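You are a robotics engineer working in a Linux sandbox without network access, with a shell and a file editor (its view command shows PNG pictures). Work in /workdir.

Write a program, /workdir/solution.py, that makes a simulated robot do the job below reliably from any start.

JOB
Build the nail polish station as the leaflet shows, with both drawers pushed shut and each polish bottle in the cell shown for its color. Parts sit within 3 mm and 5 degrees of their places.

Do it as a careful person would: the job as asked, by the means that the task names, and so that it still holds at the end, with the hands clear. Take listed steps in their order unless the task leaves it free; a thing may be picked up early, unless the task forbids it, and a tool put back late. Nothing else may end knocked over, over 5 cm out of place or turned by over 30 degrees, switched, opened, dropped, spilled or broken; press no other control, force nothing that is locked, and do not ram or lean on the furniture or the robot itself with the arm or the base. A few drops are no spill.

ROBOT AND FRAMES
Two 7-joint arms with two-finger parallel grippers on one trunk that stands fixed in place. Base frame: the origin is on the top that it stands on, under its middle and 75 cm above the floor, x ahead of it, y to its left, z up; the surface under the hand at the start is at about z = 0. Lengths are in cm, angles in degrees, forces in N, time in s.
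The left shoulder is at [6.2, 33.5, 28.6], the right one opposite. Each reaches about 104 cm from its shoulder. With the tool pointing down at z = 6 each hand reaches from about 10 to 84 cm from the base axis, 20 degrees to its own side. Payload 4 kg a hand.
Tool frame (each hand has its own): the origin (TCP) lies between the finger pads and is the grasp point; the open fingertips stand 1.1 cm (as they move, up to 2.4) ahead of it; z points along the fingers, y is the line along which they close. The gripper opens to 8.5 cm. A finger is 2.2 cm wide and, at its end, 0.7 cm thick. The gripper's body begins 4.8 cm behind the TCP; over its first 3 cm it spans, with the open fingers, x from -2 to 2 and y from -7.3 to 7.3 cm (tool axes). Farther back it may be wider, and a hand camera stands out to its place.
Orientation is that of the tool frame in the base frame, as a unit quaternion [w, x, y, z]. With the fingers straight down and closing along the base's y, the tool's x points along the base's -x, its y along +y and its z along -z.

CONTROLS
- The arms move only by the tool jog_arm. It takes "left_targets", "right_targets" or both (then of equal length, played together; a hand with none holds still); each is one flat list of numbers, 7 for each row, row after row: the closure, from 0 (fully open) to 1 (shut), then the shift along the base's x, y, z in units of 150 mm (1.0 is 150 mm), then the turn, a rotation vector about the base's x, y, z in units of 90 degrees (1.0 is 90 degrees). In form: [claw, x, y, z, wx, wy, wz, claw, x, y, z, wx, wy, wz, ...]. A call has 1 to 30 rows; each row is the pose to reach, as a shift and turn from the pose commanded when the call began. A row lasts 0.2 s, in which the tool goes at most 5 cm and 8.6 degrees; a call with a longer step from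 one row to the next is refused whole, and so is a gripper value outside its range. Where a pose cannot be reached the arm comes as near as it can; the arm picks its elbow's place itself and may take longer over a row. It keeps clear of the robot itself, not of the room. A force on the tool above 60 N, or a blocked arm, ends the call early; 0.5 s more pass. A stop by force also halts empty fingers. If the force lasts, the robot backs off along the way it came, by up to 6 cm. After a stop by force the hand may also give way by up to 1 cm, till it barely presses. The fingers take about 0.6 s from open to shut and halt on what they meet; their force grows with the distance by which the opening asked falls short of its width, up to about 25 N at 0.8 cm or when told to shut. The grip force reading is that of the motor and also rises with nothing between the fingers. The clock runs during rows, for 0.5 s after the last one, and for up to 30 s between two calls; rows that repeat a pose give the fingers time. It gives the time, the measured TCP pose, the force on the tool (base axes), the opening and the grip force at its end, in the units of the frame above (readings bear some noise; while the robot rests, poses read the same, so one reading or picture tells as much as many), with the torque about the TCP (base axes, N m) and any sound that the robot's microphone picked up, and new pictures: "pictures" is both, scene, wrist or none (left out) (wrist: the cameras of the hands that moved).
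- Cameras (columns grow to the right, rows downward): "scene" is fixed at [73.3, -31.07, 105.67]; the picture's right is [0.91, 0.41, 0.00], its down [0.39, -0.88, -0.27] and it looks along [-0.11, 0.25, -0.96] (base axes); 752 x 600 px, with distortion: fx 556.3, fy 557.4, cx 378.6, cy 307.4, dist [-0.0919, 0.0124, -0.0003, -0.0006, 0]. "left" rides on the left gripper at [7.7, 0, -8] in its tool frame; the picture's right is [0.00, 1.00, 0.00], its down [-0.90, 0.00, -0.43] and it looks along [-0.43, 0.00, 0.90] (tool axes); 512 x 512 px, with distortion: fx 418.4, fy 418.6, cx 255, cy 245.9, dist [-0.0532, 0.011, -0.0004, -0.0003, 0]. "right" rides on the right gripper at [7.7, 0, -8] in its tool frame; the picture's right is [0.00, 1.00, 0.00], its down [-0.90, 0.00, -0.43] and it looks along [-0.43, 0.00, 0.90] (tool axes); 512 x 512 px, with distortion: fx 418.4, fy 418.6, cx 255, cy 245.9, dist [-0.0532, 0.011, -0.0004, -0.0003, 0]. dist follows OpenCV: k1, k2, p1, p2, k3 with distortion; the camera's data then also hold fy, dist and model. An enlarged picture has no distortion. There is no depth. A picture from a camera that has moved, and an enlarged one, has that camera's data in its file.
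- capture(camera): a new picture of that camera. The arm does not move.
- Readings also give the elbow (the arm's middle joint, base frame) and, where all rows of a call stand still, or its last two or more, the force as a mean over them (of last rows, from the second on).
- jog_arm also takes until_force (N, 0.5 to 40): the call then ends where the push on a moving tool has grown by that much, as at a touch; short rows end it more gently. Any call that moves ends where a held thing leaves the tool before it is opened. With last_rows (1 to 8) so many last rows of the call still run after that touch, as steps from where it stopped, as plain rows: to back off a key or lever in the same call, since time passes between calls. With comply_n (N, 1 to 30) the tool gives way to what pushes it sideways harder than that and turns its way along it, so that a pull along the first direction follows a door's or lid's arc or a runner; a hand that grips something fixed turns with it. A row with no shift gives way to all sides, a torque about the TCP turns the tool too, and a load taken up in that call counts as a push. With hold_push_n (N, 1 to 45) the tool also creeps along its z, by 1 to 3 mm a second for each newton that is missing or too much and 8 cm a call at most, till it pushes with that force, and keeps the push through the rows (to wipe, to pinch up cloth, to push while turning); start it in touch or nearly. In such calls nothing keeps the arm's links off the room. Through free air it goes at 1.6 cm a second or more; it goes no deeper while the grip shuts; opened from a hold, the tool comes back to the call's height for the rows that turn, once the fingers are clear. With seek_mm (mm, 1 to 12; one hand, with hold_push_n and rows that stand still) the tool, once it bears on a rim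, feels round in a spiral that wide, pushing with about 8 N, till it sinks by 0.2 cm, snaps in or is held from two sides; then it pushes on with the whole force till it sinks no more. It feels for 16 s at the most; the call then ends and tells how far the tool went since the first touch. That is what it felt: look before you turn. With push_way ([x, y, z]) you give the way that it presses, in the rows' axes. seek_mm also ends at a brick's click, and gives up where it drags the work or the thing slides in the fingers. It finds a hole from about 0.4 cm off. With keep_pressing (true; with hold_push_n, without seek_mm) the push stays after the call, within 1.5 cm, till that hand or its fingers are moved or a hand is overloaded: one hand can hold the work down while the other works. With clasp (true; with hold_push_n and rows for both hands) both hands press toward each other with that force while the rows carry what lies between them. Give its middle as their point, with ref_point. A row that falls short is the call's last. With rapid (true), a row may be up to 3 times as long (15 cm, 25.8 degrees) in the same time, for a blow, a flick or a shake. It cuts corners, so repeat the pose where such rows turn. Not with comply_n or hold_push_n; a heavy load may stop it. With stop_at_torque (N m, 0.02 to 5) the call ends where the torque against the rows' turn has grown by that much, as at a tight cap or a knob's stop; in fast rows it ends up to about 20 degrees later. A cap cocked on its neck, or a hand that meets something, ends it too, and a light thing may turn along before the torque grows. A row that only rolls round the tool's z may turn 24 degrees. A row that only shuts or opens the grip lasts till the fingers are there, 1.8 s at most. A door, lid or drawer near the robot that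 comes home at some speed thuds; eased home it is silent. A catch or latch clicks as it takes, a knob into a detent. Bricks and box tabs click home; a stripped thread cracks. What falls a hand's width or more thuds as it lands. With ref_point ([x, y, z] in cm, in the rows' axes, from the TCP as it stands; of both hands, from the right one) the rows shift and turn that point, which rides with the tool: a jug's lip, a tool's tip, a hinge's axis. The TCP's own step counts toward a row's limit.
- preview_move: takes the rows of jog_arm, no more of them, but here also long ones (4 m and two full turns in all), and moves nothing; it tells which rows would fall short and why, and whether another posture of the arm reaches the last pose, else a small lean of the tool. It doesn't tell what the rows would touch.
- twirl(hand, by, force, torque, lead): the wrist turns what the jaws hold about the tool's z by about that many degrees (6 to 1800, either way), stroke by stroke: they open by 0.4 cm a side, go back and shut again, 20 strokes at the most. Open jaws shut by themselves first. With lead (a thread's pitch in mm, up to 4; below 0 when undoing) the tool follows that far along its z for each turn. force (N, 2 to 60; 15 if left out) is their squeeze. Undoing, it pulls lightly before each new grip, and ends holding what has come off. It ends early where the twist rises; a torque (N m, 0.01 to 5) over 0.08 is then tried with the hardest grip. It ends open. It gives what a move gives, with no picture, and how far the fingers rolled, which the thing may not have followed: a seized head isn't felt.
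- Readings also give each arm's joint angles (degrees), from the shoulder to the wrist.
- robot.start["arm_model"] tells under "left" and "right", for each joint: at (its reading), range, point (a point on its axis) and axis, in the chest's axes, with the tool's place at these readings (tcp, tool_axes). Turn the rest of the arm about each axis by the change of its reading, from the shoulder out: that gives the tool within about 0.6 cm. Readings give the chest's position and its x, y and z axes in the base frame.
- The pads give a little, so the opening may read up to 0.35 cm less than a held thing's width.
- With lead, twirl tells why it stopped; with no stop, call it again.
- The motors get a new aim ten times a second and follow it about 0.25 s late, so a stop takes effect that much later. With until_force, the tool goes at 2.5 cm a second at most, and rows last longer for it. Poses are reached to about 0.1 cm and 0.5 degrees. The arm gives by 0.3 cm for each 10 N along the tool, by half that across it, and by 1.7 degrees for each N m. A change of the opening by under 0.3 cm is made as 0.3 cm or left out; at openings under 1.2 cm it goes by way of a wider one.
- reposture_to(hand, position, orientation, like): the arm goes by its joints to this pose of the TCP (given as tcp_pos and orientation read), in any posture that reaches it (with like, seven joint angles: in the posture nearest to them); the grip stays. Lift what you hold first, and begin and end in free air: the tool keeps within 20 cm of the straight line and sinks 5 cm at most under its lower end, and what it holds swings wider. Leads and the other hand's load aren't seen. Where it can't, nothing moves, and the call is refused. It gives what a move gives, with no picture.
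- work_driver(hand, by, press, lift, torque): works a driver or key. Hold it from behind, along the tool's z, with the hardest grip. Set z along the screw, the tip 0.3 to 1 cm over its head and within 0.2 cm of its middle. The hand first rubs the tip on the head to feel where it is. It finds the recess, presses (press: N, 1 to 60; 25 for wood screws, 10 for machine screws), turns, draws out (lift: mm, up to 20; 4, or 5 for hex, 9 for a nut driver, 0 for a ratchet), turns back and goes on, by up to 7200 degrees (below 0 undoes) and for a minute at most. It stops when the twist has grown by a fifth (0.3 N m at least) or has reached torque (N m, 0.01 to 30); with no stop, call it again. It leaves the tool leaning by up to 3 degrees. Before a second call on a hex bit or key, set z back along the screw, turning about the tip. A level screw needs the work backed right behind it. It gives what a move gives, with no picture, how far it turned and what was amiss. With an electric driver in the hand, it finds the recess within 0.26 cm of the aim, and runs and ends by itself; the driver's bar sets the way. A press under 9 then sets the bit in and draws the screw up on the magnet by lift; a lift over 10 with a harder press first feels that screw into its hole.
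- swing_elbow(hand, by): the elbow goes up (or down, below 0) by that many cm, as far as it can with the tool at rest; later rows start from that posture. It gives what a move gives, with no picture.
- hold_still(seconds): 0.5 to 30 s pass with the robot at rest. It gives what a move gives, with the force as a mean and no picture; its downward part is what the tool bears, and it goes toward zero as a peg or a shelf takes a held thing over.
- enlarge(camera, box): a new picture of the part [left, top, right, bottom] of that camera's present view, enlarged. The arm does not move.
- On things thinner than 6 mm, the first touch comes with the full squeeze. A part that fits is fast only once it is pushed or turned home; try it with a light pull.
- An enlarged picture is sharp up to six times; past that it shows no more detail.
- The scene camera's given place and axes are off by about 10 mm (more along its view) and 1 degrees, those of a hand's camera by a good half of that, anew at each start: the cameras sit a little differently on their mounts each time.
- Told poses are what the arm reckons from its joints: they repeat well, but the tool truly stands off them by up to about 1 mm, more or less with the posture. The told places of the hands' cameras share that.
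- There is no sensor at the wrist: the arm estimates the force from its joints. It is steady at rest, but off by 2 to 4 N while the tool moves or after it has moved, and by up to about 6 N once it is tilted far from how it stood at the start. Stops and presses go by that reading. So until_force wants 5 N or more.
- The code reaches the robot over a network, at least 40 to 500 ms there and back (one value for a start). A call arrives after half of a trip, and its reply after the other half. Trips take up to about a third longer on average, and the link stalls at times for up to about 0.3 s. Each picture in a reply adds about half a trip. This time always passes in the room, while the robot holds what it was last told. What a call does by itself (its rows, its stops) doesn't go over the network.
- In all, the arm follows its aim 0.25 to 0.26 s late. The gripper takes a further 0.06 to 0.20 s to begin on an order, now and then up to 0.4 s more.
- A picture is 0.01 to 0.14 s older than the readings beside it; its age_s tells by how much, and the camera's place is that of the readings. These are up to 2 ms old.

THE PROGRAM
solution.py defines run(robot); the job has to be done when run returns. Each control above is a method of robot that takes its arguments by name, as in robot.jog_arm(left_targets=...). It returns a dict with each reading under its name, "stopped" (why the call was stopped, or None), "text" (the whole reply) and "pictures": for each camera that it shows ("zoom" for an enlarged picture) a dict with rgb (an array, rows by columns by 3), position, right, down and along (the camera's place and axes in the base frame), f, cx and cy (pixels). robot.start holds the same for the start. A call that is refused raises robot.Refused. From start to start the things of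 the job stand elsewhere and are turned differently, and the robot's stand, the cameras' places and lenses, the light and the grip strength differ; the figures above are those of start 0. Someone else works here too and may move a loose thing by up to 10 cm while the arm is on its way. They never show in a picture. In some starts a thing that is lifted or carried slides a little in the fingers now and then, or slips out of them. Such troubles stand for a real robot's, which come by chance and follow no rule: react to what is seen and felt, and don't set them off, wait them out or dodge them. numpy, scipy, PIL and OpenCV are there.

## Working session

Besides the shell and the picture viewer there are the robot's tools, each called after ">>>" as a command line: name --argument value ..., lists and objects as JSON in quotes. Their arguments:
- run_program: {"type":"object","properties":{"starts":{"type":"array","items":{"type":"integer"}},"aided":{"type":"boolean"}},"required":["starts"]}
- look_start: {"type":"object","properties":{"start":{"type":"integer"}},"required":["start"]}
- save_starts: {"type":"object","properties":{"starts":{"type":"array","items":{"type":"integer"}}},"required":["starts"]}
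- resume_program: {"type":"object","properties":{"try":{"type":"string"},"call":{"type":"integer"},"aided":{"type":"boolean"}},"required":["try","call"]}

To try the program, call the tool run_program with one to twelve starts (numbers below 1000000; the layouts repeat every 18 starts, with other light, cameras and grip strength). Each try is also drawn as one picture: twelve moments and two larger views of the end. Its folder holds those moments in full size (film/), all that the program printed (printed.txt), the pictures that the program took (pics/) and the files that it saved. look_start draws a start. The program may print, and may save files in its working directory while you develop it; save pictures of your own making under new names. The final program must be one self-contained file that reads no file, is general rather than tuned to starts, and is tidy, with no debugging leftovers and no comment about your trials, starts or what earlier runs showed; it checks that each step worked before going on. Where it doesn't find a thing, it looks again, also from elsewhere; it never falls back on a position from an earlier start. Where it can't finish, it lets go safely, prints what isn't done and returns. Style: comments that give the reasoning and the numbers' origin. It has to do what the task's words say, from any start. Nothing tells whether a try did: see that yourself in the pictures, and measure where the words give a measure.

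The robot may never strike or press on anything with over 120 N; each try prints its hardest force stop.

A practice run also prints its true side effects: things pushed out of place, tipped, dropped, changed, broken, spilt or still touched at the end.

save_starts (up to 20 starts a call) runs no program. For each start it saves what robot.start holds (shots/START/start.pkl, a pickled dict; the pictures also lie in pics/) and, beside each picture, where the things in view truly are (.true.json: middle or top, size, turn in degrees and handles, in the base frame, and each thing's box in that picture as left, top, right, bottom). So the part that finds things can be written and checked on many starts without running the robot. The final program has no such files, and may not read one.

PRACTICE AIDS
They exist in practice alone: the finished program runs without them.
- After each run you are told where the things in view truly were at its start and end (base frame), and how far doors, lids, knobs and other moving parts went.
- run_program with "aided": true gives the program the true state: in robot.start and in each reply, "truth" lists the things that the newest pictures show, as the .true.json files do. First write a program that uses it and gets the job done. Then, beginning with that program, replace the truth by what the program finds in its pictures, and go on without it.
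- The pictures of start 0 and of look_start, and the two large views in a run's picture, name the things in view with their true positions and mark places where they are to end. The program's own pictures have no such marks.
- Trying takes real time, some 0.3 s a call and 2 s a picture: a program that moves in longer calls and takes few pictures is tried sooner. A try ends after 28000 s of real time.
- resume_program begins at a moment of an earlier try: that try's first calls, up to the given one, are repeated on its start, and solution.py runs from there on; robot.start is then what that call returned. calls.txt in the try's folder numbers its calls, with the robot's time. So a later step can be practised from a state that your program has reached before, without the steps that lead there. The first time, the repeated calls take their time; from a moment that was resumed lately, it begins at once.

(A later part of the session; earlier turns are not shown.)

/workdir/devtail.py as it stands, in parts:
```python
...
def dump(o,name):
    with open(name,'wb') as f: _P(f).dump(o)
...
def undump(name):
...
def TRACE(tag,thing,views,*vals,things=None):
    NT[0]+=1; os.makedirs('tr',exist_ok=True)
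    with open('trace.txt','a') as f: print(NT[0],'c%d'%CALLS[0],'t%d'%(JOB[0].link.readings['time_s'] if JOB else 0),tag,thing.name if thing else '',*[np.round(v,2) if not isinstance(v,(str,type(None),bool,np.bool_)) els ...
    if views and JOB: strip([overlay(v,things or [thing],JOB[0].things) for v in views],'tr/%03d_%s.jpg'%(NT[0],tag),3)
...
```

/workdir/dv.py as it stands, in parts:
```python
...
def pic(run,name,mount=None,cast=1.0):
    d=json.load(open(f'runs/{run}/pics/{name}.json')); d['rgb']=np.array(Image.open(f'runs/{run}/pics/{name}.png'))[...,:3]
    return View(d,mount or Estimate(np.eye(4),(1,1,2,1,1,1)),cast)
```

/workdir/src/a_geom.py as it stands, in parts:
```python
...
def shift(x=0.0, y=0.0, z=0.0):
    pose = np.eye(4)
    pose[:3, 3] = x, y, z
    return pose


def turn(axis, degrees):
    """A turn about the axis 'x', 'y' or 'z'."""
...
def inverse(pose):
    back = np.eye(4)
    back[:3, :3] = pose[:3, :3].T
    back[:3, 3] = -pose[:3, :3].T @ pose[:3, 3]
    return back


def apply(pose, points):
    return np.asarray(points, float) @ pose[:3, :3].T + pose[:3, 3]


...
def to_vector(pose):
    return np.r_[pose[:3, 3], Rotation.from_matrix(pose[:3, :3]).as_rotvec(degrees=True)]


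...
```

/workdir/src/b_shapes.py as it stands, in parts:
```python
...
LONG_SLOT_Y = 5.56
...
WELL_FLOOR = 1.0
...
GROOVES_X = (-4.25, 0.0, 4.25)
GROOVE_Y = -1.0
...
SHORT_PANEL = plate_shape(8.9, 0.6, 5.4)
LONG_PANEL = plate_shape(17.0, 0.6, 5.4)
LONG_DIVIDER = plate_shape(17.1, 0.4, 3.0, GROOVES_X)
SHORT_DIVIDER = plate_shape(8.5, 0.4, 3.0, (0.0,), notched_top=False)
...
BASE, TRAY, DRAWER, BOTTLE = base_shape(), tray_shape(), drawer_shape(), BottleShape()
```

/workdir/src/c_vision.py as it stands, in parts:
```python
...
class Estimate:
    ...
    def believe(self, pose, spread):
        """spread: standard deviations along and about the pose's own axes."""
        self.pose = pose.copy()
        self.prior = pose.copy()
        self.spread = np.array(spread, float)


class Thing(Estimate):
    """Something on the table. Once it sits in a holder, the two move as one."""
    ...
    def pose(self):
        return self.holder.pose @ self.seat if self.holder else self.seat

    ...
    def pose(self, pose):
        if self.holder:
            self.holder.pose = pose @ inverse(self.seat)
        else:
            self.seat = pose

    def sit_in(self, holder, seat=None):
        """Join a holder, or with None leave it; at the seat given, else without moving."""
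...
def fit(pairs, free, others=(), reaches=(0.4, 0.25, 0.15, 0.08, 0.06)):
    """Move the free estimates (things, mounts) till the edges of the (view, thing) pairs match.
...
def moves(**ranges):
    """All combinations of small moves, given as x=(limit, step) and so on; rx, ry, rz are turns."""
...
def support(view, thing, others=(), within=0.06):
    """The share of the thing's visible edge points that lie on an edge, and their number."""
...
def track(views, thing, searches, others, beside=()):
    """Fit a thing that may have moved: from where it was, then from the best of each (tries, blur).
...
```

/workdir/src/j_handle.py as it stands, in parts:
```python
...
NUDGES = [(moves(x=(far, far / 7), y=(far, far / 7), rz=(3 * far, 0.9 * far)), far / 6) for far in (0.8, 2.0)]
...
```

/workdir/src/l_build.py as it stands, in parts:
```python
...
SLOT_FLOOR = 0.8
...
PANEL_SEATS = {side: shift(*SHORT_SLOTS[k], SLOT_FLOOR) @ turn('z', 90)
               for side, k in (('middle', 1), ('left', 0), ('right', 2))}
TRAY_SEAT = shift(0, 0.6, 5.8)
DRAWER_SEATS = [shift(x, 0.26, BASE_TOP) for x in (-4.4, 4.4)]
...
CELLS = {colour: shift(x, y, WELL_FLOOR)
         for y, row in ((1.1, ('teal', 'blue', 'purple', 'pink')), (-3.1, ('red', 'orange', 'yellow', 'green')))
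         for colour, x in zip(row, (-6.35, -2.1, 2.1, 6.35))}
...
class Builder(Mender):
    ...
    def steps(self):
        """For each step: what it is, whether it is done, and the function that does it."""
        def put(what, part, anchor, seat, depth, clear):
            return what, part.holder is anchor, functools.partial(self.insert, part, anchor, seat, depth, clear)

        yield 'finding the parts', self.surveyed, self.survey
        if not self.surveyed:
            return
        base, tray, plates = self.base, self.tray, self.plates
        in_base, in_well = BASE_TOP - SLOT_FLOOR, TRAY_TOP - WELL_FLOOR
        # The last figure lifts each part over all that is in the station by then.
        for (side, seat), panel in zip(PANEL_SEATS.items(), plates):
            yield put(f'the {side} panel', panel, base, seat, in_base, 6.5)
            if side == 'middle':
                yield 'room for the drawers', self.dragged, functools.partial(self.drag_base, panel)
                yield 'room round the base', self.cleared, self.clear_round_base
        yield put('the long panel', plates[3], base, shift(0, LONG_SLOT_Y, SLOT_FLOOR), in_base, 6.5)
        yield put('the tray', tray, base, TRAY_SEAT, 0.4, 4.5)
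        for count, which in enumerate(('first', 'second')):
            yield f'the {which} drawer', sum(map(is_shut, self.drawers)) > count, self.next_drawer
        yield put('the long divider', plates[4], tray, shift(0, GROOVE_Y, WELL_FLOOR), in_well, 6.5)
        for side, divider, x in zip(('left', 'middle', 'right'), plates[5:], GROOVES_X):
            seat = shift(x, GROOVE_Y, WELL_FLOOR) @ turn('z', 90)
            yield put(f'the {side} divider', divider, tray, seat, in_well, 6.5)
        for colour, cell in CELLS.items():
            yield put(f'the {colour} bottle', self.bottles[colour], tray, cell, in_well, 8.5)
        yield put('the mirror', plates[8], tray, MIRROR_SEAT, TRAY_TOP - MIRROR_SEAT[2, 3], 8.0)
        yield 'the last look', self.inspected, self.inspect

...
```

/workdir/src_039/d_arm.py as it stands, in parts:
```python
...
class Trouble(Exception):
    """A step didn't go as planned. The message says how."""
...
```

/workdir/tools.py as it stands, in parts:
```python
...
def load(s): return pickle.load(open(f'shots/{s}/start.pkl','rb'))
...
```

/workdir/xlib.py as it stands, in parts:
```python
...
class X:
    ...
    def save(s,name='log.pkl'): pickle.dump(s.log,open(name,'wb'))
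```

```bash
cd /workdir && sed -n 18,38p src/j_handle.py; sed -n 246,305p src/j_handle.py; sed -n 364,390p src/j_handle.py; grep -h "lower tray\|home tray\|verify tray" runs/054_start*/trace.txt runs/051_start*/trace.txt | cut -d' ' -f4- | cut -c1-80 | grep -v "^home" | paste - - | head -40
```

```text
def belongs(part, anchor, seat):
    """Where a part belongs. The tray hides the base, so its height is taken from the table: good to 1.4 mm."""
    return levelled(anchor.pose @ seat, seat[2, 3]) if part.shape is TRAY else anchor.pose @ seat


def off_by(part, goal):
    """How far the farthest corner of the part is from where it belongs: sideways, and up or down."""
    spots = [(0, 0, 0), (0, 0, 4)] if part.shape is BOTTLE else box_points(part.shape.boxes, 100)
    miss = apply(part.pose, spots) - apply(goal, spots)
    # The tray is so large and its seat so shallow that the error in its tilt would outweigh it.
    high = part.pose[2, 3] - goal[2, 3] if part.shape is TRAY else max(miss[:, 2], key=abs)
    return np.linalg.norm(miss[:, :2], axis=1).max(), high


def set_down_ways(poses):
    return np.array([[raised(pose, 5), raised(pose, 1.5), pose] for pose in poses]).reshape(-1, 3, 4, 4)


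class Handler(Planner):
    def fit_anchor(self, views, anchor):
        """Fit an anchor that may have been nudged. It also ties the other cameras to the first."""
        self.base.pose = levelled(self.base.pose, 0)
        anchor.believe(anchor.pose, (0.3, 0.3, 0.15, 0.3, 0.3, 1))
        share = track(views, anchor, NUDGES, self.things)
        if share > 0.96:
            return
        # The arms may disagree by a divider's thickness, which traps one of the views at the wrong edges.
        kept = [(item, item.pose, item.prior) for item in [anchor] + [view.mount for view in views[1:]]]
        reconcile(views, anchor, NUDGES[:1], self.things)
        again = track(views, anchor, [], self.things)
        TRACE('reconcile', anchor, [], share, again, to_vector(inverse(kept[0][1]) @ anchor.pose))  # DEV
        if again < share + 0.02:
            for item, pose, prior in kept:
                item.pose, item.prior = pose, prior

    def confirm(self, views, thing, least):
        """Raise Trouble unless that share of the thing's edges is where it should be, and nearly so in each view."""
        shares, counts = np.array([support(view, thing, self.things, 0.08) for view in views]).T
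        TRACE('confirm', thing, [], shares, counts)  # DEV
        if (shares - least) @ counts < 0 or np.any(shares[counts >= 30] < least - 0.15):
            raise Trouble(f'the {thing.name} is not where it should show in the pictures')

    def measure(self, hand, anchor, more_views=()):
        """See where the held thing and the anchor truly are."""
        part, anchors = hand.held, [anchor] if anchor else []
        part.pose = hand.tool @ hand.in_hand
        views = [*self.both_views(hand, [part, *anchors]), *more_views]
        if anchor:
            self.fit_anchor(views, anchor)
        # Between flat pads a thing can only slide and swivel; the rest is the cameras' error.
        wobble = 1.5 if part.shape not in PLATES else 0.4 if hand.grip.width < 1 else 5.0
        pads = Thing('pads', Shape([]), hand.tool @ PADS @ hand.slip, (0.3, 0.06, 0.3, wobble, 3, wobble))
        part.sit_in(pads, inverse(hand.grip.tool @ PADS))
        track(views, pads, SLIDES, self.things, anchors)
        part.sit_in(None)
        slip = to_vector(inverse(hand.tool @ PADS) @ pads.pose)
        TRACE('measure', part, views, slip, to_vector(inverse(views[1].mount.prior) @ views[1].mount.pose), things=[part, *anchors])  # DEV
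        self.confirm(views, part, 0.55)
        hand.slip = from_vector(slip * (1, 0, 1, 0, 1, 0))
        hand.in_hand = inverse(hand.tool) @ part.pose
        if anchor:
            self.confirm(views, anchor, 0.55)

    def let_go(self, hand, opening):
        hand.set_gap(opening)
        if hand.held:
            hand.held.pose, hand.held = hand.tool @ hand.in_hand, None
        self.move(hand, backed(hand.tool, RETREAT), 1.0)

    def lower(self, hand, goal, extra=0.25, weave=0.0):
        """Lower the held thing onto the goal till it touches, if asked circling a little to ease a jam."""
        tool = goal @ inverse(hand.in_hand)
        above = max(hand.tool[2, 3] - tool[2, 3] - 0.15, 0)
        heights = np.linspace(above, -extra, 24 if weave else min(int(above / 0.3) + 3, 29))
        poses = [shift(weave * np.cos(0.8 * k), weave * np.sin(0.8 * k), height) @ tool
                 for k, height in enumerate(heights)]
        hand.glide(poses + [raised(tool, -extra)], until_force=TOUCH + 20 * weave)
        TRACE('lower', hand.held, [], weave, hand.tool[2, 3] - tool[2, 3], hand.reading('wrist_force'))  # DEV

    def sink(self, hand, anchor, seat, depth):
        """If the held part has got past the rim, lower it the rest of the way. Returns whether it is down."""
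        for weave in (0, 0.1, 0.2, None):
            self.measure(hand, anchor)
            goal = belongs(hand.held, anchor, seat)
            aside, high = off_by(hand.held, goal)
            TRACE('home', hand.held, [], aside, high, to_vector(inverse(anchor.pose @ seat) @ hand.held.pose))  # DEV
            if weave is None or not SEATED < high < depth - 0.12:
                return -0.3 < high <= SEATED and aside < 0.5
            self.lower(hand, goal, weave=weave)

    def verify(self, hand, part, anchor, seat):
        """See whether the part that was let go sits in its seat, and count it to the anchor if so."""
        part.sit_in(None, anchor.pose @ seat)
        views = self.both_views(hand, [part, anchor])
        self.fit_anchor(views, anchor)
        part.believe(anchor.pose @ seat, (0.2, 0.2, 0.3, 2, 2, 1))
        track(views, part, SLIDES, self.things, [anchor])
        aside, high = off_by(part, belongs(part, anchor, seat))
        TRACE('verify', part, views, aside, high, to_vector(inverse(anchor.pose @ seat) @ part.pose), things=[part, anchor])  # DEV
        self.confirm(views, anchor, 0.65)
        self.confirm(views, part, 0.72)
        # With one edge up on a panel, the tray leans by 2 degrees.
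        if aside > 0.45 or abs(high) > 0.27 or part.shape is TRAY and (high > SEATED or lean_of(part.pose) > 1.1):
            raise Trouble(f'the {part.name} does not sit in its place')
        part.sit_in(anchor, seat)

lower tray 0.0 -0.05 [2 -0.1 0.6]	verify tray 0.07 -0.04 [-0 0.02 0.01 -0.2 0.02 -0.21]
lower tray 0.0 0.05 [-1.6 1.8 4.9]	verify tray 0.08 0.2 [0.03 0.04 -0.03 -0.05 -0.23 -0.14]
lower tray 0.0 0.02 [-0.6 -1.4 4.6]	verify tray 0.07 0.0 [-0.04 0.03 -0.09 -0.64 0.12 0.04]
lower tray 0.0 0.02 [0.6 1.2 4.4]	verify tray 0.02 0.03 [-0.01 0.01 -0.04 -0.1 -0.13 0]
lower tray 0.0 -0.03 [-0.8 -0.3 2.5]	verify tray 0.15 -0.0 [0.01 0.11 -0.07 -0.18 -0.12 0.25]
lower tray 0.0 0.05 [-1.4 1.7 1.6]	verify tray 0.06 0.07 [-0.01 0.05 -0.1 -0.3 -0.26 0.02]
lower tray 0.0 0.02 [-0.3 1.1 1.6]	verify tray 0.04 0.02 [-0 0.03 0.02 0.04 -0.17 -0.05]
lower tray 0.0 -0.02 [-0.9 0.6 2.5]	verify tray 0.14 -0.06 [0.03 0.12 -0.06 -0.42 0.03 0.06]
lower tray 0.0 -0.03 [0.6 1 1.8]	verify tray 0.04 -0.03 [-0.02 -0.03 0 -0.06 0.11 -0.07]
lower tray 0.0 -0.16 [1.1 2.1 1]	verify tray 0.07 -0.19 [-0.01 0.04 -0.05 0.04 -0.12 -0.09]
lower tray 0.0 -0.01 [0.8 -0.6 2.6]	verify tray 0.07 -0.0 [-0.02 0.03 -0.03 -0.06 -0.22 0.17]
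lower tray 0.0 -0.08 [0.6 -4 3.6]	verify tray 0.05 -0.01 [0.03 -0.02 -0.02 -0.1 -0.02 -0.05]
lower tray 0.0 0.02 [0.3 0.2 3.5]	verify tray 0.07 0.04 [0 0.05 -0.04 -0.1 0.03 0.09]
lower tray 0.0 -0.05 [-3 0.1 1.2]	verify tray 0.09 -0.01 [0.04 0.05 0.1 0.07 -0.32 -0.1]
lower tray 0.0 -0.03 [0.6 0.2 3.3]	verify tray 0.22 -0.05 [-0.1 0.14 -0.04 -0.83 -0.32 -0.15]
lower tray 0.0 -0.0 [0 0.2 3]	verify tray 0.07 -0.05 [0.02 0.05 -0.03 -0.62 0.06 -0.05]
lower tray 0.0 -0.05 [2.3 2.5 3]	verify tray 0.07 -0.02 [-0.03 -0.02 0.02 -0.04 0.03 0.14]
lower tray 0.0 -0.03 [0.9 -0.6 -0.1]	verify tray 0.06 -0.07 [0.02 0.04 0.02 -0.12 0.3 0.07]
lower tray 0.0 0.0 [0.5 0.5 -1.3]	verify tray 0.06 0.06 [-0.02 0.04 -0.08 -0.21 -0.18 -0.03]
lower tray 0.0 0.0 [0.9 0.2 2.7]	verify tray 0.06 0.05 [0.02 0.05 -0 -0.04 0.07 0]
lower tray 0.0 0.02 [-3 1.6 3.9]	verify tray 0.1 0.06 [-0 0.08 -0.04 -0.09 0.03 -0.13]
lower tray 0.0 0.04 [-1.2 1.7 4.2]	verify tray 0.12 0.1 [0.03 0.09 -0.07 -0.37 -0.08 0.1]
lower tray 0.0 -0.05 [-0.3 0.4 -0.6]	verify tray 0.06 -0.06 [-0.01 0.01 -0 0.06 -0.15 -0.21]
lower tray 0.0 0.08 [-1.2 0.6 1.4]	verify tray 0.12 0.05 [-0 0.08 -0.03 -0.06 0.12 0.21]
```

```bash
cd /workdir && python3 -c "
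from PIL import Image
im=Image.open('start0/pics/000_scene.png').convert('RGB'); print(im.size)
im=im.resize((im.width*2,im.height*2),Image.LANCZOS); im.save('v/s0.jpg',quality=90)"; cat start0/pics/000_scene.json | head -c 1500; python3 -c "
import json
d=json.load(open('/workdir/shots/2000/pics/000_scene.true.json'))
print([k for k in d]); print({k for t in d['things'] for k in t})"
```

```text
(752, 600)
{"position": [73.3, -31.07, 105.67], "right": [0.9123, 0.4096, 0.0], "down": [0.394, -0.8776, -0.2732], "along": [-0.1119, 0.2492, -0.962], "f": 556.3, "cx": 378.6, "cy": 307.4, "fy": 557.4, "dist": [-0.0919, 0.0124, -0.0003, -0.0006, 0], "model": "radial", "age_s": 0.101}['time_s', 'things']
{'foot_top_z', 'yaw', 'centre', 'size', 'tilt', 'box', 'name'}
```

View /workdir/v/s0.jpg

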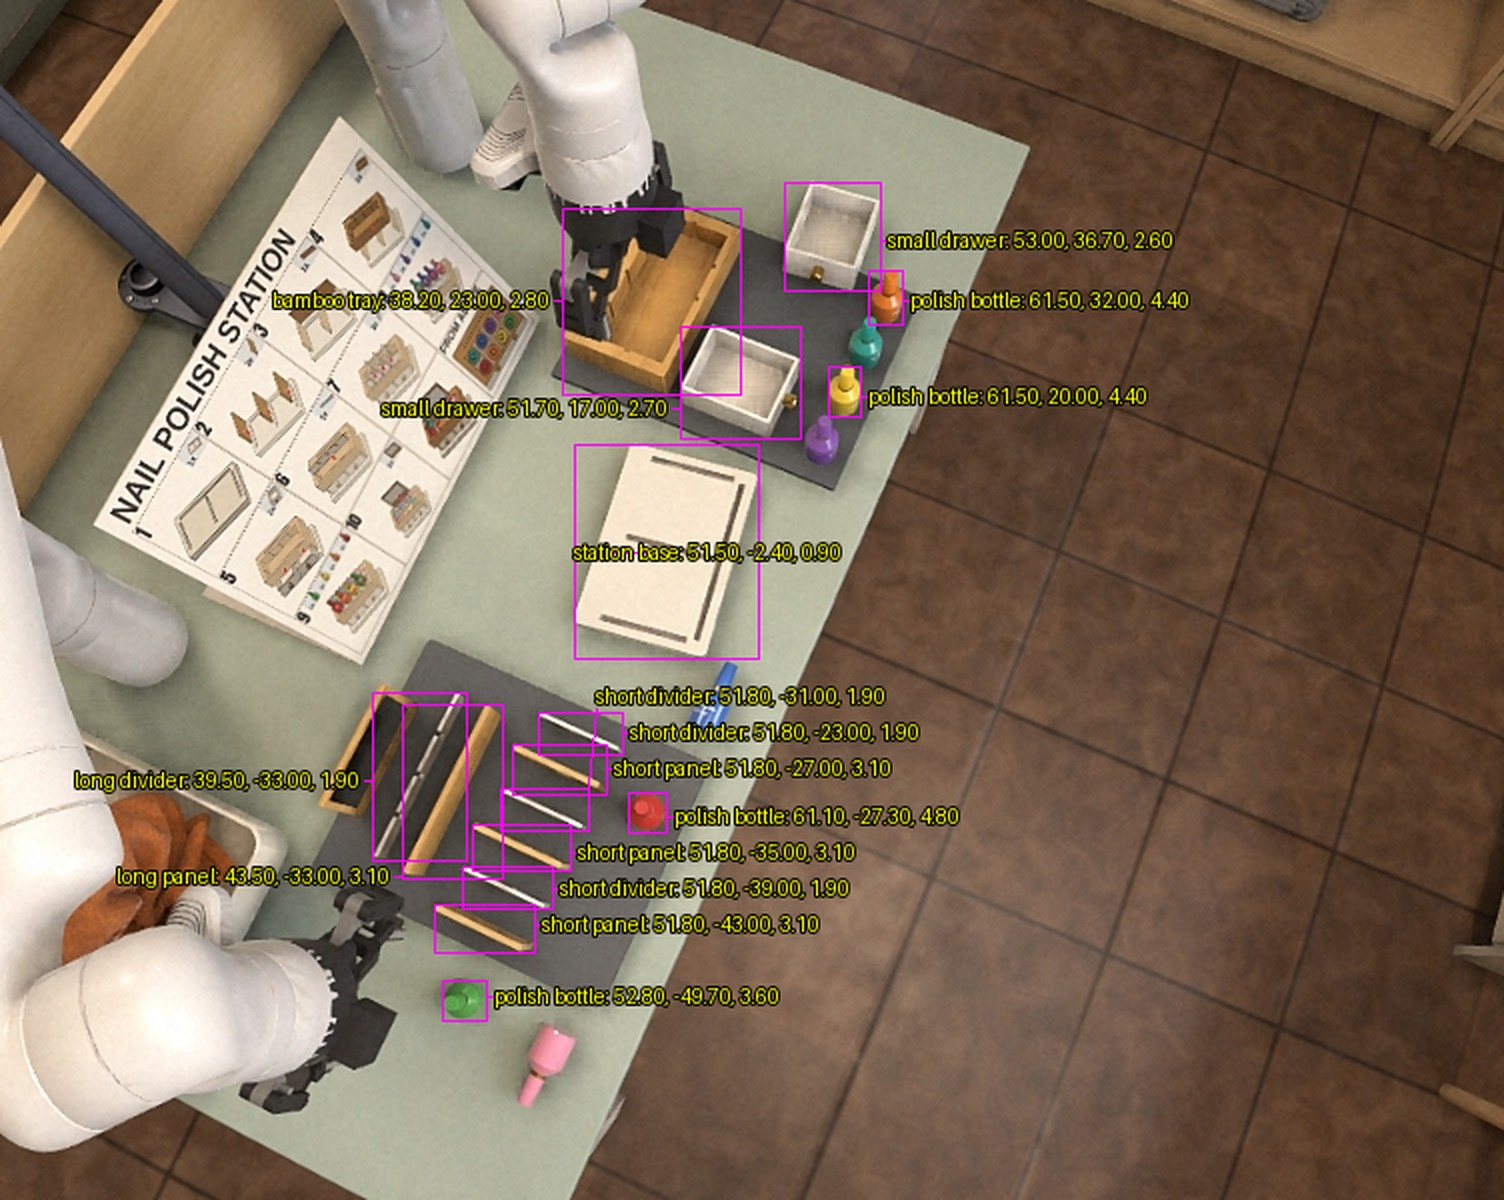

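```bash
cd /workdir && cp solution.py final_v2.py && rm -rf src_bak13 && cp -r src src_bak13; sed -n '/^class Thing/,/^def /p' src/*.py | head -80; sed -n '/^def fit(/,/^def [a-z]/p;/^def track(/,/^def [a-z]/p' src/c_vision.py; grep -n "^def \|^class " src/c_vision.py
```

```text
class Thing(Estimate):
    """Something on the table. Once it sits in a holder, the two move as one."""

    def __init__(self, name, shape, pose, spread=(1, 1, 0.1, 0.3, 0.3, 3)):
        self.name, self.shape = name, shape
        self.holder, self.riders = None, []
        self.last = pose        # where it was when it got lost
        super().__init__(pose, spread)

    @property
    def pose(self):
        return self.holder.pose @ self.seat if self.holder else self.seat

    @pose.setter
    def pose(self, pose):
        if self.holder:
            self.holder.pose = pose @ inverse(self.seat)
        else:
            self.seat = pose

    def sit_in(self, holder, seat=None):
        """Join a holder, or with None leave it; at the seat given, else without moving."""
        if seat is None:
            seat = inverse(holder.pose) @ self.pose if holder else self.pose
        if self.holder:
            self.holder.riders.remove(self)
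        if holder:
            holder.riders.append(self)
        self.holder, self.seat = holder, seat

    def lose(self):
        self.sit_in(None)
        self.last, self.pose = self.pose, NOWHERE

    @property
    def lost(self):
        return np.array_equal(self.pose, NOWHERE)

    @property
    def middle(self):
        return apply(self.pose, self.shape.middle)

    @property
    def radius(self):
        return np.linalg.norm(self.shape.size) / 2

    @property
    def corners(self):
        return apply(self.pose, list(itertools.product(*zip(self.shape.boxes[:, 0].min(axis=0),
                                                            self.shape.boxes[:, 1].max(axis=0)))))


class View:
    """One picture with its camera. The true camera is the told one times its mount error."""

    def __init__(self, picture, mount, cast=1.0):
        self.rgb = picture['rgb']
        self.smooth = cv2.GaussianBlur(self.rgb.astype(np.float32), (0, 0), 0.7)
        axes = np.stack([picture['right'], picture['down'], picture['along']], axis=1)
        self.told = make_pose(picture['position'], axes)
        self.mount, self.cast = mount, cast
        self.focal = np.array([picture['f'], picture.get('fy', picture['f'])])
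        self.centre = np.array([picture['cx'], picture['cy']])
        self.dist = picture.get('dist', np.zeros(5))
        self.size = np.array(self.rgb.shape[1::-1])
        self.blockers = []      # (pose, boxes) of what may stand in the way, such as fingers

    @property
    def pose(self):
        return self.told @ self.mount.pose

    def pixels(self, local):
        """Pixels of points given in the camera's frame (OpenCV's lens model)."""
        flat = local[..., :2] / np.maximum(local[..., 2:], 1e-3)
        flat = np.clip(flat, -1.5, 1.5)     # far outside the picture the model folds back
        x, y = flat[..., 0], flat[..., 1]
        k1, k2, p1, p2, _ = self.dist
        r2 = x * x + y * y
        radial = 1 + k1 * r2 + k2 * r2 * r2
        bent = np.stack([x * radial + 2 * p1 * x * y + p2 * (r2 + 2 * x * x),
def fit(pairs, free, others=(), reaches=(0.4, 0.25, 0.15, 0.08, 0.06)):
    """Move the free estimates (things, mounts) till the edges of the (view, thing) pairs match.

    Each round looks for edges within the next of the reaches (cm at the thing), then solves a
    robust least-squares problem that includes the estimates' priors.
    """
    column = {id(item): 6 * i for i, item in enumerate(free)}
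    per_degree = np.r_[np.ones(3), np.full(3, np.pi / 180)]
    for reach in reaches:
        matches = []
        for view, thing in pairs:
            own, pixels, normals, polarity = seen_edges(view, thing, others)
            if len(own) < 3:
                continue
            depth = np.median(apply(inverse(view.pose) @ thing.pose, own)[:, 2])
            span = np.clip(reach * view.focal[0] / depth, 2.0, 40.0)
            offsets, contrast = find_edges(view, pixels, normals, polarity, span)
            trust = np.clip((contrast - MIN_CONTRAST) / (2 * MIN_CONTRAST), 0, 1)
            # Errors along one edge are alike, so points count for less than their number.
            noise = np.hypot(1.0, 0.04 * view.focal[0] / depth)
            matches.append((view, thing, own, normals, pixels + normals * offsets[:, None],
                            trust / noise ** 2, max(0.3 * span, 0.6)))
        for _ in range(4):
            hessian, gradient = np.zeros((6 * len(free),) * 2), np.zeros(6 * len(free))
            for item in free:
                i = column[id(item)]
                hessian[i:i + 6, i:i + 6] = np.diag(item.spread ** -2)
                gradient[i:i + 6] = to_vector(inverse(item.pose) @ item.prior) / item.spread ** 2
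            for view, thing, own, normals, targets, weight, scale in matches:
                to_camera = inverse(view.pose) @ thing.pose
                local = apply(to_camera, own)
                miss = np.sum((targets - view.pixels(local)) * normals, axis=1)
                # How the miss changes as a point moves in the camera's frame.
                pull = normals * view.focal / local[:, 2:]
                pull = np.c_[pull, -np.sum(pull * local[:, :2], axis=1) / local[:, 2]]
                jacobian = np.zeros((len(own), 6 * len(free)))
                if id(thing) in column:
                    turned = pull @ to_camera[:3, :3]
                    i = column[id(thing)]
                    jacobian[:, i:i + 6] = np.c_[turned, np.cross(own, turned)] * per_degree
                if id(view.mount) in column:
                    i = column[id(view.mount)]
                    jacobian[:, i:i + 6] = -np.c_[pull, np.cross(local, pull)] * per_degree
                weighted = jacobian.T * (weight / (1 + (miss / scale) ** 2) ** 2)
                hessian += weighted @ jacobian
                gradient += weighted @ miss
            change = np.linalg.solve(hessian, gradient)
            for item in free:
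                i = column[id(item)]
                item.pose = item.pose @ from_vector(change[i:i + 6])


def moves(**ranges):
def track(views, thing, searches, others, beside=()):
    """Fit a thing that may have moved: from where it was, then from the best of each (tries, blur).

    The first view is the measure of the others, whose cameras may shift a little to agree with it.
    The things beside it have been fitted already, and are kept in step with those cameras.
    """
    pairs = list(itertools.product(views, (thing, *beside)))
    free = [thing, *beside] + [view.mount for view in views[1:]]
    starts, best = [item.pose for item in free], (-np.inf, 0.0, None)
    for rank, wider in enumerate([None, *searches]):
        if rank > 1 and best[1] > 0.8:      # a right fit has 85 % or more, a wrong one under 70
            break
        for item, pose in zip(free, starts):
            item.pose = pose
        if wider:
            search(views, thing, *wider, others)
        thing.believe(thing.pose, thing.spread)
        fit(pairs, free, others, (0.3, 0.2, 0.12, 0.08, 0.06))
        shares, counts = np.array([support(view, thing, others, 0.08) for view in views]).T
        score = counts @ (shares - 0.4 - 0.02 * rank)
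        if score > best[0]:
            best = score, shares @ counts / max(counts.sum(), 1), [item.pose for item in free]
    for item, pose in zip(free, best[2]):
        item.pose = pose
    thing.believe(thing.pose, thing.spread)
    return best[1]


def reconcile(views, thing, searches, others):
5:class Estimate:
18:class Thing(Estimate):
70:class View:
125:def hidden(points, eye, pose, boxes, grow=0.0):
142:def seen_edges(view, thing, others):
160:def find_edges(view, pixels, normals, polarity, reach):
184:def fit(pairs, free, others=(), reaches=(0.4, 0.25, 0.15, 0.08, 0.06)):
236:def moves(**ranges):
247:def search(views, thing, tries, blur, others=()):
273:def support(view, thing, others=(), within=0.06):
284:def track(views, thing, searches, others, beside=()):
312:def reconcile(views, thing, searches, others):
```

```bash
cd /workdir && cat devtail.py | head -70; cat dv.py | head -50; ls runs/054_start2016 | head -30
```

```text
# ---- development only ----
import pickle, time, os
np.set_printoptions(precision=2,suppress=True,linewidth=250,formatter={'float':lambda x:('%.2f'%x).rstrip('0').rstrip('.')})
CALLS=[0]; LOG=[]
_call=Link.call
def _counted(self,name,**k):
    r=_call(self,name,**k); CALLS[0]+=1
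    if r.get('stopped') and 'as much as was asked' not in r['stopped']:
        import traceback; TRACE('STOP',None,[],'/'.join(f.name for f in traceback.extract_stack()[-6:-1]),r['stopped'][:200])
    return r
Link.call=_counted
def _ls(self): return {k:(v if k!='readings' else {a:b for a,b in v.items() if a!='pictures'}) for k,v in self.__dict__.items() if k!='robot'}
Link.__getstate__=_ls
import io
class _P(pickle.Pickler):
    def reducer_override(self,o):
        if type(o).__name__ in globals() and globals()[type(o).__name__] is type(o) and type(o).__module__==Shape.__module__ and not isinstance(o,BaseException):
            st=o.__getstate__() if type(o) is Link else dict(o.__dict__)
            if type(o) is View: st.pop('smooth',None)
            if isinstance(o,Shape):
                for n,v in globals().items():
                    if v is o: return (eval,(n,))
            return (eval,('object.__new__(%s)'%type(o).__name__,),st)
        return NotImplemented
def dump(o,name):
    with open(name,'wb') as f: _P(f).dump(o)
class _U(pickle.Unpickler):
    def find_class(self,m,n):
        if n=='eval': return lambda s: eval(s,globals())
        return super().find_class(m,n)
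def undump(name):
    with open(name,'rb') as f: o=_U(f).load()
    if isinstance(o,tuple) and hasattr(o[0],'things'):
        if hasattr(o[0],'full_rack'):
            for t in o[0].things: t.seat=t.__dict__.pop('pose'); t.holder=None; t.riders=[]
            for t in getattr(o[0],'plates',[]): t.sit_in(o[0].rack)
            del o[0].full_rack
        o[0].trunk=o[0].things[:3]; o[0].__dict__.setdefault('false_alarms',collections.Counter())
        if not hasattr(o[0],'at_rest'): o[0].failed=[]; o[0].at_rest={h.name:Body(h,h.chain.solve(o[0].rest(h))[0]) for h in o[0].hands}
        for t in o[0].things: t.__dict__.setdefault('last',NOWHERE)
        for t in getattr(o[0],'drawers',[]):
            for s in DRAWER_SEATS:
                if t.holder and np.array_equal(t.seat,s): t.seat=s
        for h in o[0].hands:
            if not hasattr(h,'aimed'): h.aimed=h.told
            if not hasattr(h,'bent'): h.posture,h.bent=np.zeros(7),h.mount
        for v in getattr(o[0],'lenses',{}).values(): wake(v)
    return o
def wake(v):
    if not hasattr(v,'smooth'): v.smooth=cv2.GaussianBlur(v.rgb.astype(np.float32),(0,0),0.7)
    return v
def checkpoint(job,label=''):
    dump((job,CALLS[0]),'ck_%d.pkl'%CALLS[0]); TRACE('CK',None,[],label)
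def resume(robot,path):
    job,CALLS[0]=undump(path); job.link.robot=robot; job.link.readings.update(robot.start); return job
def overlay(view,things,others=(),scale=1):
    wake(view)
    im=cv2.resize(view.rgb,None,fx=scale,fy=scale,interpolation=cv2.INTER_CUBIC) if scale!=1 else view.rgb.copy()
    for t in things:
        own,px,n,pol=seen_edges(view,t,others)
        if len(own)<1: continue
        off,c=find_edges(view,px,n,pol,3)
        for p,o,cc in zip(px,off,c):
            col=(0,255,0) if abs(o)<1.5 and cc>MIN_CONTRAST else (255,0,0)
            cv2.circle(im,tuple(np.round(((p+.5)*scale-.5)*16).astype(int).tolist()),12,col,-1,cv2.LINE_AA,4)
    return im
def strip(ims,name,n=4):
    h=max(i.shape[0] for i in ims); w=max(i.shape[1] for i in ims); n=min(n,len(ims))
    o=np.zeros(((len(ims)+n-1)//n*h,n*w,3),np.uint8)
    for k,i in enumerate(ims): o[k//n*h:k//n*h+i.shape[0],k%n*w:k%n*w+i.shape[1]]=i
# offline: sources + devtail in one namespace
import glob, sys
for _f in sorted(glob.glob('/workdir/src/[a-z]_*.py'))+['/workdir/devtail.py']: exec(compile(open(_f).read(),_f,'exec'))
def TRACE(*a,**k): pass
import json
from PIL import Image
def pic(run,name,mount=None,cast=1.0):
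    d=json.load(open(f'runs/{run}/pics/{name}.json')); d['rgb']=np.array(Image.open(f'runs/{run}/pics/{name}.png'))[...,:3]
    return View(d,mount or Estimate(np.eye(4),(1,1,2,1,1,1)),cast)
calls.txt
ck_104.pkl
ck_119.pkl
ck_134.pkl
ck_149.pkl
ck_164.pkl
ck_182.pkl
ck_199.pkl
ck_221.pkl
ck_243.pkl
ck_261.pkl
ck_283.pkl
ck_300.pkl
ck_315.pkl
ck_332.pkl
ck_347.pkl
ck_359.pkl
ck_374.pkl
ck_387.pkl
ck_402.pkl
ck_420.pkl
ck_431.pkl
ck_432.pkl
ck_45.pkl
ck_467.pkl
ck_478.pkl
ck_493.pkl
ck_504.pkl
ck_523.pkl
ck_534.pkl
```

```bash
cd /workdir && cmp solution.py final_v2.py && echo same; sed -n 70,110p devtail.py; ls runs/054_start2016 | grep -v "^ck_" | head -8; ls runs/054_start2016 | wc -l; sed -n '/CK  the right divider/,/CK  the teal bottle/p' runs/054_start2016/trace.txt | cut -c1-170; sed -n 229,245p src/j_handle.py; sed -n 1,17p src/c_vision.py
```

```text
same
    for k,i in enumerate(ims): o[k//n*h:k//n*h+i.shape[0],k%n*w:k%n*w+i.shape[1]]=i
    cv2.imwrite(name,o[...,::-1])
def true_pose(t):
    return shift(t['centre'][0],t['centre'][1],t['foot_top_z'][0])@turn('z',t['yaw'])
NT=[0]; QUIET=set()
def TRACE(tag,thing,views,*vals,things=None):
    NT[0]+=1; os.makedirs('tr',exist_ok=True)
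    with open('trace.txt','a') as f: print(NT[0],'c%d'%CALLS[0],'t%d'%(JOB[0].link.readings['time_s'] if JOB else 0),tag,thing.name if thing else '',*[np.round(v,2) if not isinstance(v,(str,type(None),bool,np.bool_)) else v for v in vals],file=f)
    if views and JOB: strip([overlay(v,things or [thing],JOB[0].things) for v in views],'tr/%03d_%s.jpg'%(NT[0],tag),3)
JOB=[]
FULL_RACK=None
def against_truth(job,tr):
    names={'station base':[job.base],'bamboo tray':[job.tray],'small drawer':job.drawers,'polish bottle':list(job.bottles.values()),'long panel':job.plates[3:4]}
    out=[]
    for t in tr:
        if t['name'] in names:
            m=min(names[t['name']],key=lambda x:np.linalg.norm(x.middle-t['centre']))
            d=m.middle-t['centre']; e='%s %.1f'%(m.name[:3],np.linalg.norm(d))
            if t['name']!='polish bottle': e+='/%.0f'%((yaw_of(m.pose)-t['yaw']+180)%360-180)
            if abs(lean_of(m.pose)-t['tilt'])>2.5: e+=' tilt %.0f/%.0f'%(lean_of(m.pose),t['tilt'])
            out.append(e)
    return ', '.join(out)
FUMBLES=set()
def FUMBLE(job,hand):
    t=hand.held
    if t.name in FUMBLES and not getattr(t,'fumbled',0):
        t.fumbled=1; hand.set_gap(hand.grip.width+0.6); raise Trouble('(dropped)')
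_run=run
def go_on(job):
    t0=time.time(); job.build(); job.finish(); u=job.undone(); print('FAILED '+u[0][0] if u else 'DONE','real',round(time.time()-t0),'cpu',round(time.process_time()))
calls.txt
film
film.png
pics
printed.txt
solution.py
tr
trace.txt
51
371 c402 t785 CK  the right divider
372 c402 t785 plan teal bottle left [-0 0 7.3 0 180 0] 0.18
373 c406 t793 refit teal bottle 0.78
374 c406 t793 bottle teal bottle 0.0 0.92 0.89
375 c406 t793 bottle teal bottle 90.0 0.68 0.18
376 c406 t793 bottle teal bottle 90.0 0.62 0.22
377 c406 t793 bottle teal bottle 0.31 0.92 0.85
378 c406 t793 approach teal bottle 0.14 0.18
379 c408 t795 refit teal bottle 0.61
380 c408 t795 bottle teal bottle 0.0 0.9 0.93
381 c408 t795 bottle teal bottle 90.0 0.76 0.18
382 c408 t795 bottle teal bottle 90.0 0.65 0.21
383 c408 t795 bottle teal bottle 0.47 0.9 0.93
384 c408 t795 approach teal bottle 0.15 0.29
385 c410 t799 grip teal bottle 1.47 1.45
386 c410 t799 drawn teal bottle 5.0 15.73
387 c419 t818 measure teal bottle [-0.01 -0.02 -0.04 -0.82 0.1 0.1] [-0.06 0.08 0.08 -0.04 0.12 0]
388 c419 t818 confirm teal bottle [1 0.99] [77 101]
389 c419 t818 confirm tray [0.98 1] [665 880]
390 c420 t820 CK  over teal bottle
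391 c423 t822 measure teal bottle [0.01 -0.01 -0.06 -0.84 -0.04 0.02] [-0 0.04 -0.01 0.08 0.04 -0.01]
392 c423 t822 confirm teal bottle [0.96 0.95] [76 97]
393 c423 t822 confirm tray [0.97 1] [547 831]
394 c425 t828 lower teal bottle 0.0 0.03 [-0.7 -1.8 7.3]
395 c427 t828 measure teal bottle [-0.04 -0.02 0 -0.67 -0.06 0.02] [-0.02 0.02 -0.01 0.04 0.04 0.07]
396 c427 t828 confirm teal bottle [1 1] [46 39]
397 c427 t828 confirm tray [0.99 1] [389 810]
398 c427 t828 home teal bottle 0.03 -0.0 [-0.02 -0.01 -0 -0.14 0.23 -0.07]
399 c431 t834 verify teal bottle 0.03 -0.01 [0 -0.03 -0.01 -0.22 0.12 -0.02]
400 c431 t834 confirm tray [0.99 1] [700 849]
401 c431 t834 confirm teal bottle [1 0.97] [90 79]
402 c431 t834 CK  the teal bottle
    def side_view(self, hand, things):
        """A close picture of things by the hand: from the other hand, or failing that the scene camera."""
        watcher, points = self.other(hand), np.concatenate([thing.corners for thing in things])
        x, y, depth = apply(inverse(watcher.tool @ CAMERA), points.mean(axis=0))
        return self.close_up(watcher if depth < 45 and max(abs(x), abs(y)) < 0.5 * depth else None, points)

    def both_views(self, hand, things):
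        return [self.picture(hand), self.side_view(hand, things)]

    def third_view(self, plan, anchor, way):
        """A picture from yet another side. One camera alone judges distance only to 2 mm or so."""
        part = plan.hand.held
        self.watch(plan, part, anchor.pose @ way, unlike=self.side_view(plan.hand, [part, anchor]))
        view = self.side_view(plan.hand, [part, anchor])
        self.watch(plan, part, anchor.pose @ way)
        return view

# --------------------------------------------------------------------------
# Pictures, and fitting the shapes' edges to them.
# --------------------------------------------------------------------------

class Estimate:
    """A pose that a fit may change: its value, and the belief (mean, spread) it starts from."""

    def __init__(self, pose, spread):
        self.believe(pose, spread)

    def believe(self, pose, spread):
        """spread: standard deviations along and about the pose's own axes."""
        self.pose = pose.copy()
        self.prior = pose.copy()
        self.spread = np.array(spread, float)
```

```bash
cd /workdir && sed -n 120,158p src/c_vision.py && grep -n "^NUDGES\|^SLIDES" -A2 src/*.py; cat > t70.py <<'E'
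from dv import *
import io, contextlib
with contextlib.redirect_stdout(io.StringIO()):
    import chk57
from multiprocessing import Pool
def world(s):
    p=chk57.D[s].split('|'); bx,by,a=map(float,p[0].split())
    base=Thing('base',BASE,shift(bx,by)@turn('z',a)); 
    T=[list(map(float,q.split()[1:])) for q in p if q[0]=='T'][0]
    true=apply(inverse(base.pose),np.array([T[0],T[1],0.]))[:2]-(0,.6)
    tray=Thing('tray',TRAY,np.eye(4)); tray.sit_in(base,TRAY_SEAT); things=[base,tray]
    def add(shape,holder,seat):
        t=Thing('x',shape,np.eye(4)); t.sit_in(holder,seat); things.append(t)
    for seat in PANEL_SEATS.values(): add(SHORT_PANEL,base,seat)
    add(LONG_PANEL,base,shift(0,LONG_SLOT_Y,SLOT_FLOOR))
    for seat in DRAWER_SEATS: add(DRAWER,base,seat)
    add(LONG_DIVIDER,tray,shift(0,GROOVE_Y,WELL_FLOOR))
    for x in GROOVES_X: add(SHORT_DIVIDER,tray,shift(x,GROOVE_Y,WELL_FLOOR)@turn('z',90))
    return base,tray,things,true
def sway(views,base,tray,things):
    foot=Thing('base',BASE,base.pose,(0.15,0.15,0.02,0.1,0.1,0.5))
    others=[t for t in things if t is not base]+[foot]
    fit([(v,foot) for v in views],[foot],others,(0.3,0.2,0.12,0.08,0.06))
    return -to_vector(inverse(base.pose)@foot.pose), [support(v,foot,others,.08) for v in views]
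def one(s):
    run=f'057_start{s}'
    fs=sorted((f.split('/')[-1][:-4] for f in glob.glob(f'runs/{run}/pics/*.png')),key=lambda n:int(n.split('_')[0]))
    out=[]
    for n in fs[-90:]:
        base,tray,things,true=world(s)
        v=pic(run,n)
        c=apply(inverse(v.pose),tray.middle)
        if not(12<c[2]<50 and max(abs(c[:2]))<.35*c[2]): continue
        tray.believe(tray.pose,(1,1,1,1,1,1))
        sh=track([v],tray,[(moves(x=(1.2,.3),y=(1.2,.3),z=(1.2,.4)),.3)]+list(NUDGES[:1]),things)
        if sh<.8: continue
        d,(sup,)=sway([v],base,tray,things)
        eye=apply(inverse(base.pose),v.pose[:3,3])
        out.append((n,*eye.round(0),round(sh,2),*np.round(sup,2),*d[[0,1,5]].round(2)))
    return s,true,out
if __name__=='__main__':
    R=Pool(6).map(one,range(5012,5024)); pickle.dump(R,open('sway.pkl','wb'))
    for s,true,out in R:
        a=np.array([o[1:] for o in out]); g=a[a[:,5]>=40]
        print(s,'true',true.round(2),'n',len(a),len(g),'median',np.median(g[:,6:8],0).round(2) if len(g) else '', 'sd',g[:,6:8].std(0).round(2) if len(g) else '')
E
nproc; time python3 t70.py
```

```text
        rows = np.resize(flat, (len(flat) // 1024 + 1, 1024, 2))    # remap limits a map's sides
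        found = cv2.remap(self.smooth, rows, None, cv2.INTER_LINEAR, borderMode=cv2.BORDER_REPLICATE)
        return found.reshape(-1, 3)[:len(flat)].reshape(pixels.shape[:-1] + (3,))


def hidden(points, eye, pose, boxes, grow=0.0):
    """Which points have one of the boxes, placed by pose, between them and the eye."""
    if not len(boxes) or not len(points):
        return np.zeros(len(points), bool)
    back = inverse(pose)
    start = apply(back, points)[:, None]
    end = apply(back, eye)
    if (np.any(np.maximum(start.max(axis=(0, 1)), end) < boxes[:, 0].min(axis=0) - grow)
            or np.any(np.minimum(start.min(axis=(0, 1)), end) > boxes[:, 1].max(axis=0) + grow)):
        return np.zeros(len(points), bool)      # all lines of sight pass on one side
    way = end - start
    way[np.abs(way) < 1e-9] = 1e-9
    a, b = (boxes[:, 0] - grow - start) / way, (boxes[:, 1] + grow - start) / way
    enter, leave = np.minimum(a, b).max(axis=2), np.maximum(a, b).min(axis=2)
    return np.any((leave > np.maximum(enter, 0)) & (enter < 1), axis=1)


def seen_edges(view, thing, others):
    """The visible edge points of the thing and its riders: own frame, pixels, normals there, polarity."""
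    to_camera = inverse(view.pose) @ thing.pose
    own, normals, polarity = thing.shape.outline(view, to_camera)
    pixels = view.pixels(apply(to_camera, own))
    keep = view.inside(pixels, 4)
    points, eye = apply(thing.pose, own), view.pose[:3, 3]
    screens = [(other.pose, other.shape.boxes) for other in others if other is not thing] + view.blockers
    for pose, boxes in screens:
        # Grown by 1 mm: an edge right beside something else's is easily confused with it.
        keep[keep] = ~hidden(points[keep], eye, pose, boxes, 0.1)
    found = [(own[keep], pixels[keep], normals[keep], polarity[keep])]
    for rider in thing.riders:
        own, *rest = seen_edges(view, rider, others)
        found.append((apply(rider.seat, own), *rest))
    return [np.concatenate(column) for column in zip(*found)]

src/j_handle.py:9:NUDGES = [(moves(x=(far, far / 7), y=(far, far / 7), rz=(3 * far, 0.9 * far)), far / 6) for far in (0.8, 2.0)]
src/j_handle.py:10:SLIDES = [(moves(x=(far, far / 10), z=(far, far / 10), ry=(10 * far, 1.2 * far)), far / 8) for far in (0.7, 2.0)]
src/j_handle.py-11-# If a part doesn't go in where the cameras say, they may be off by this much.
src/j_handle.py-12-GUESSES = [shift(x, y) for x, y in ((0, 0), (0, 0), (0, 0), (0.1, 0), (-0.1, 0), (0, 0.1), (0, -0.1))]
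2
5012 true [0.12 0.24] n 33 30 median [0.1 0.19] sd [0.04 0.07]
5013 true [-0.2 0.15] n 44 31 median [-0.09 0.15] sd [0.03 0.08]
5014 true [-0.04 0.07] n 41 27 median [-0.09 0.1] sd [0.04 0.04]
5015 true [0.05 0.13] n 40 30 median [0.07 0.17] sd [0.04 0.11]
5016 true [-0.14 0.11] n 46 36 median [-0.14 0.19] sd [0.06 0.06]
5017 true [-0.11 0.2] n 32 30 median [0 0.11] sd [0.03 0.08]
5018 true [0.16 0.08] n 39 28 median [0.08 0.07] sd [0.04 0.04]
5019 true [0.08 0.03] n 25 20 median [0.05 0.09] sd [0.03 0.02]
5020 true [0.07 0.16] n 16 12 median [0.11 -0.08] sd [0.03 0.18]
5021 true [0.17 0.19] n 30 27 median [0.13 0.16] sd [0.06 0.11]
5022 true [-0.09 0.22] n 37 28 median [-0.05 0.1] sd [0.03 0.11]
5023 true [0.08 0.07] n 25 22 median [0.04 0.09] sd [0.03 0.02]
real	1m18.238s
user	2m31.037s
sys	0m1.167s
```

```bash
cd /workdir && sed -n 38,45p src/j_handle.py; python3 - <<'E'
def sub(f,a,b):
    s=open(f).read(); assert s.count(a)==1,(f,a,s.count(a)); open(f,'w').write(s.replace(a,b))
f='src/j_handle.py'
sub(f,"""            raise Trouble(f'the {part.name} does not sit in its place')
        part.sit_in(anchor, seat)
""","""            raise Trouble(f'the {part.name} does not sit in its place')
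        part.sit_in(anchor, seat)
        if anchor is self.tray:
            self.sways.append(self.sway(views))

    def sway(self, views):
        \"\"\"How far the tray stands from its seat along the base's x and y, in views that the tray was fitted to.\"\"\"
        foot = Thing('foot', BASE, self.base.pose, (PLAY, PLAY, 0.02, 0.1, 0.1, 0.5))
        fit([(view, foot) for view in views], [foot], [thing for thing in self.things if thing is not self.base])
        TRACE('sway', self.tray, [], to_vector(inverse(foot.pose) @ self.base.pose))  # DEV
        return np.clip(to_vector(inverse(foot.pose) @ self.base.pose)[:2], -PLAY, PLAY)
""")
E
sed -n 5,17p src/j_handle.py
```

```text
class Handler(Planner):
    """Moves things with one hand while the other one's camera watches."""

    def __init__(self, robot):
        super().__init__(robot)
        self.false_alarms = collections.Counter()

    def grasp(self, thing, anchor, ways, planner):
TOUCH = 8.0             # N: twice the error of the force reading, and half of what slides a part in the grip
PADS = shift(0, 0, 1.4)     # the middle of the pads' contact, in the tool frame
SEATED = 0.2            # cm: half of the shallowest seat, the tray's, and over twice the cameras' error
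# Near and wide searches, with their spacing: for a thing nudged on the table, and one that slid between the pads.
NUDGES = [(moves(x=(far, far / 7), y=(far, far / 7), rz=(3 * far, 0.9 * far)), far / 6) for far in (0.8, 2.0)]
SLIDES = [(moves(x=(far, far / 10), z=(far, far / 10), ry=(10 * far, 1.2 * far)), far / 8) for far in (0.7, 2.0)]
# If a part doesn't go in where the cameras say, they may be off by this much.
GUESSES = [shift(x, y) for x, y in ((0, 0), (0, 0), (0, 0), (0.1, 0), (-0.1, 0), (0, 0.1), (0, -0.1))]


def placed(anchor, poses):
    """Poses given in an anchor's frame; without an anchor they are in the robot's already."""
    return anchor.pose @ poses if anchor else poses
```

```bash
cd /workdir && python3 - <<'E'
def sub(f,a,b):
    s=open(f).read(); assert s.count(a)==1,(f,a,s.count(a)); open(f,'w').write(s.replace(a,b))
f='src/j_handle.py'
sub(f,"""        fit([(view, foot) for view in views], [foot], [thing for thing in self.things if thing is not self.base])
""","""        others = [thing for thing in self.things if thing is not self.base]
        fit([(view, foot) for view in views], [foot], others, (2 * PLAY, 0.2, 0.12, 0.08, 0.06))
""")
sub(f,"""        self.false_alarms = collections.Counter()
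""","""        self.false_alarms = collections.Counter()
        self.sways = [np.zeros(2)]      # where the tray was seen to stand, from its seat
""")
sub(f,"""# Near and wide searches,""","""PLAY = 0.15             # cm each way for the tray: 0.05 in the slots at either end of the panels, and a little tilt
# Near and wide searches,""")
f='src/l_build.py'
sub(f,"""        for colour, cell in CELLS.items():
            yield put(f'the {colour} bottle', self.bottles[colour], tray, cell, in_well, 8.5)
""","""        # A bottle has 0.2 of play in its cell. Making up for half of the tray's sway keeps it as near
        # to its place over the base as to the middle of the cell.
        back = shift(*-np.median(self.sways, axis=0) / 2)
        for colour, cell in CELLS.items():
            yield put(f'the {colour} bottle', self.bottles[colour], tray, back @ cell, in_well, 8.5)
""")
E
grep -n "^def shift" -A3 src/a_geom.py; grep -n "\.seat\b" src/k_mend.py src/i_plan.py src/h_survey.py src/g_find.py | cut -c1-170; ./mk.sh full.py; cat full.py; python3 - <<'E'
import os; os.chdir('/workdir')
exec(open('dv.py').read())
job,_=undump('runs/054_start2016/ck_402.pkl'); job.sways=[np.zeros(2),np.array([.1,.12]),np.array([.12,.1])]
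for what,done,step in job.steps():
    if 'teal' in what: print(what,done,step.args[2][:3,3])
E
```

```text
29:def shift(x=0.0, y=0.0, z=0.0):
30-    pose = np.eye(4)
31-    pose[:3, 3] = x, y, z
32-    return pose
src/h_survey.py:256:        lift = roof.seat[2, 3] if roof.holder else 0.0 if thing.shape in (BASE, RACK) else 0.5
def run(robot):
    job=Builder(robot); JOB.append(job); go_on(job)
the teal bottle False [-6.4 1.05 1]
```

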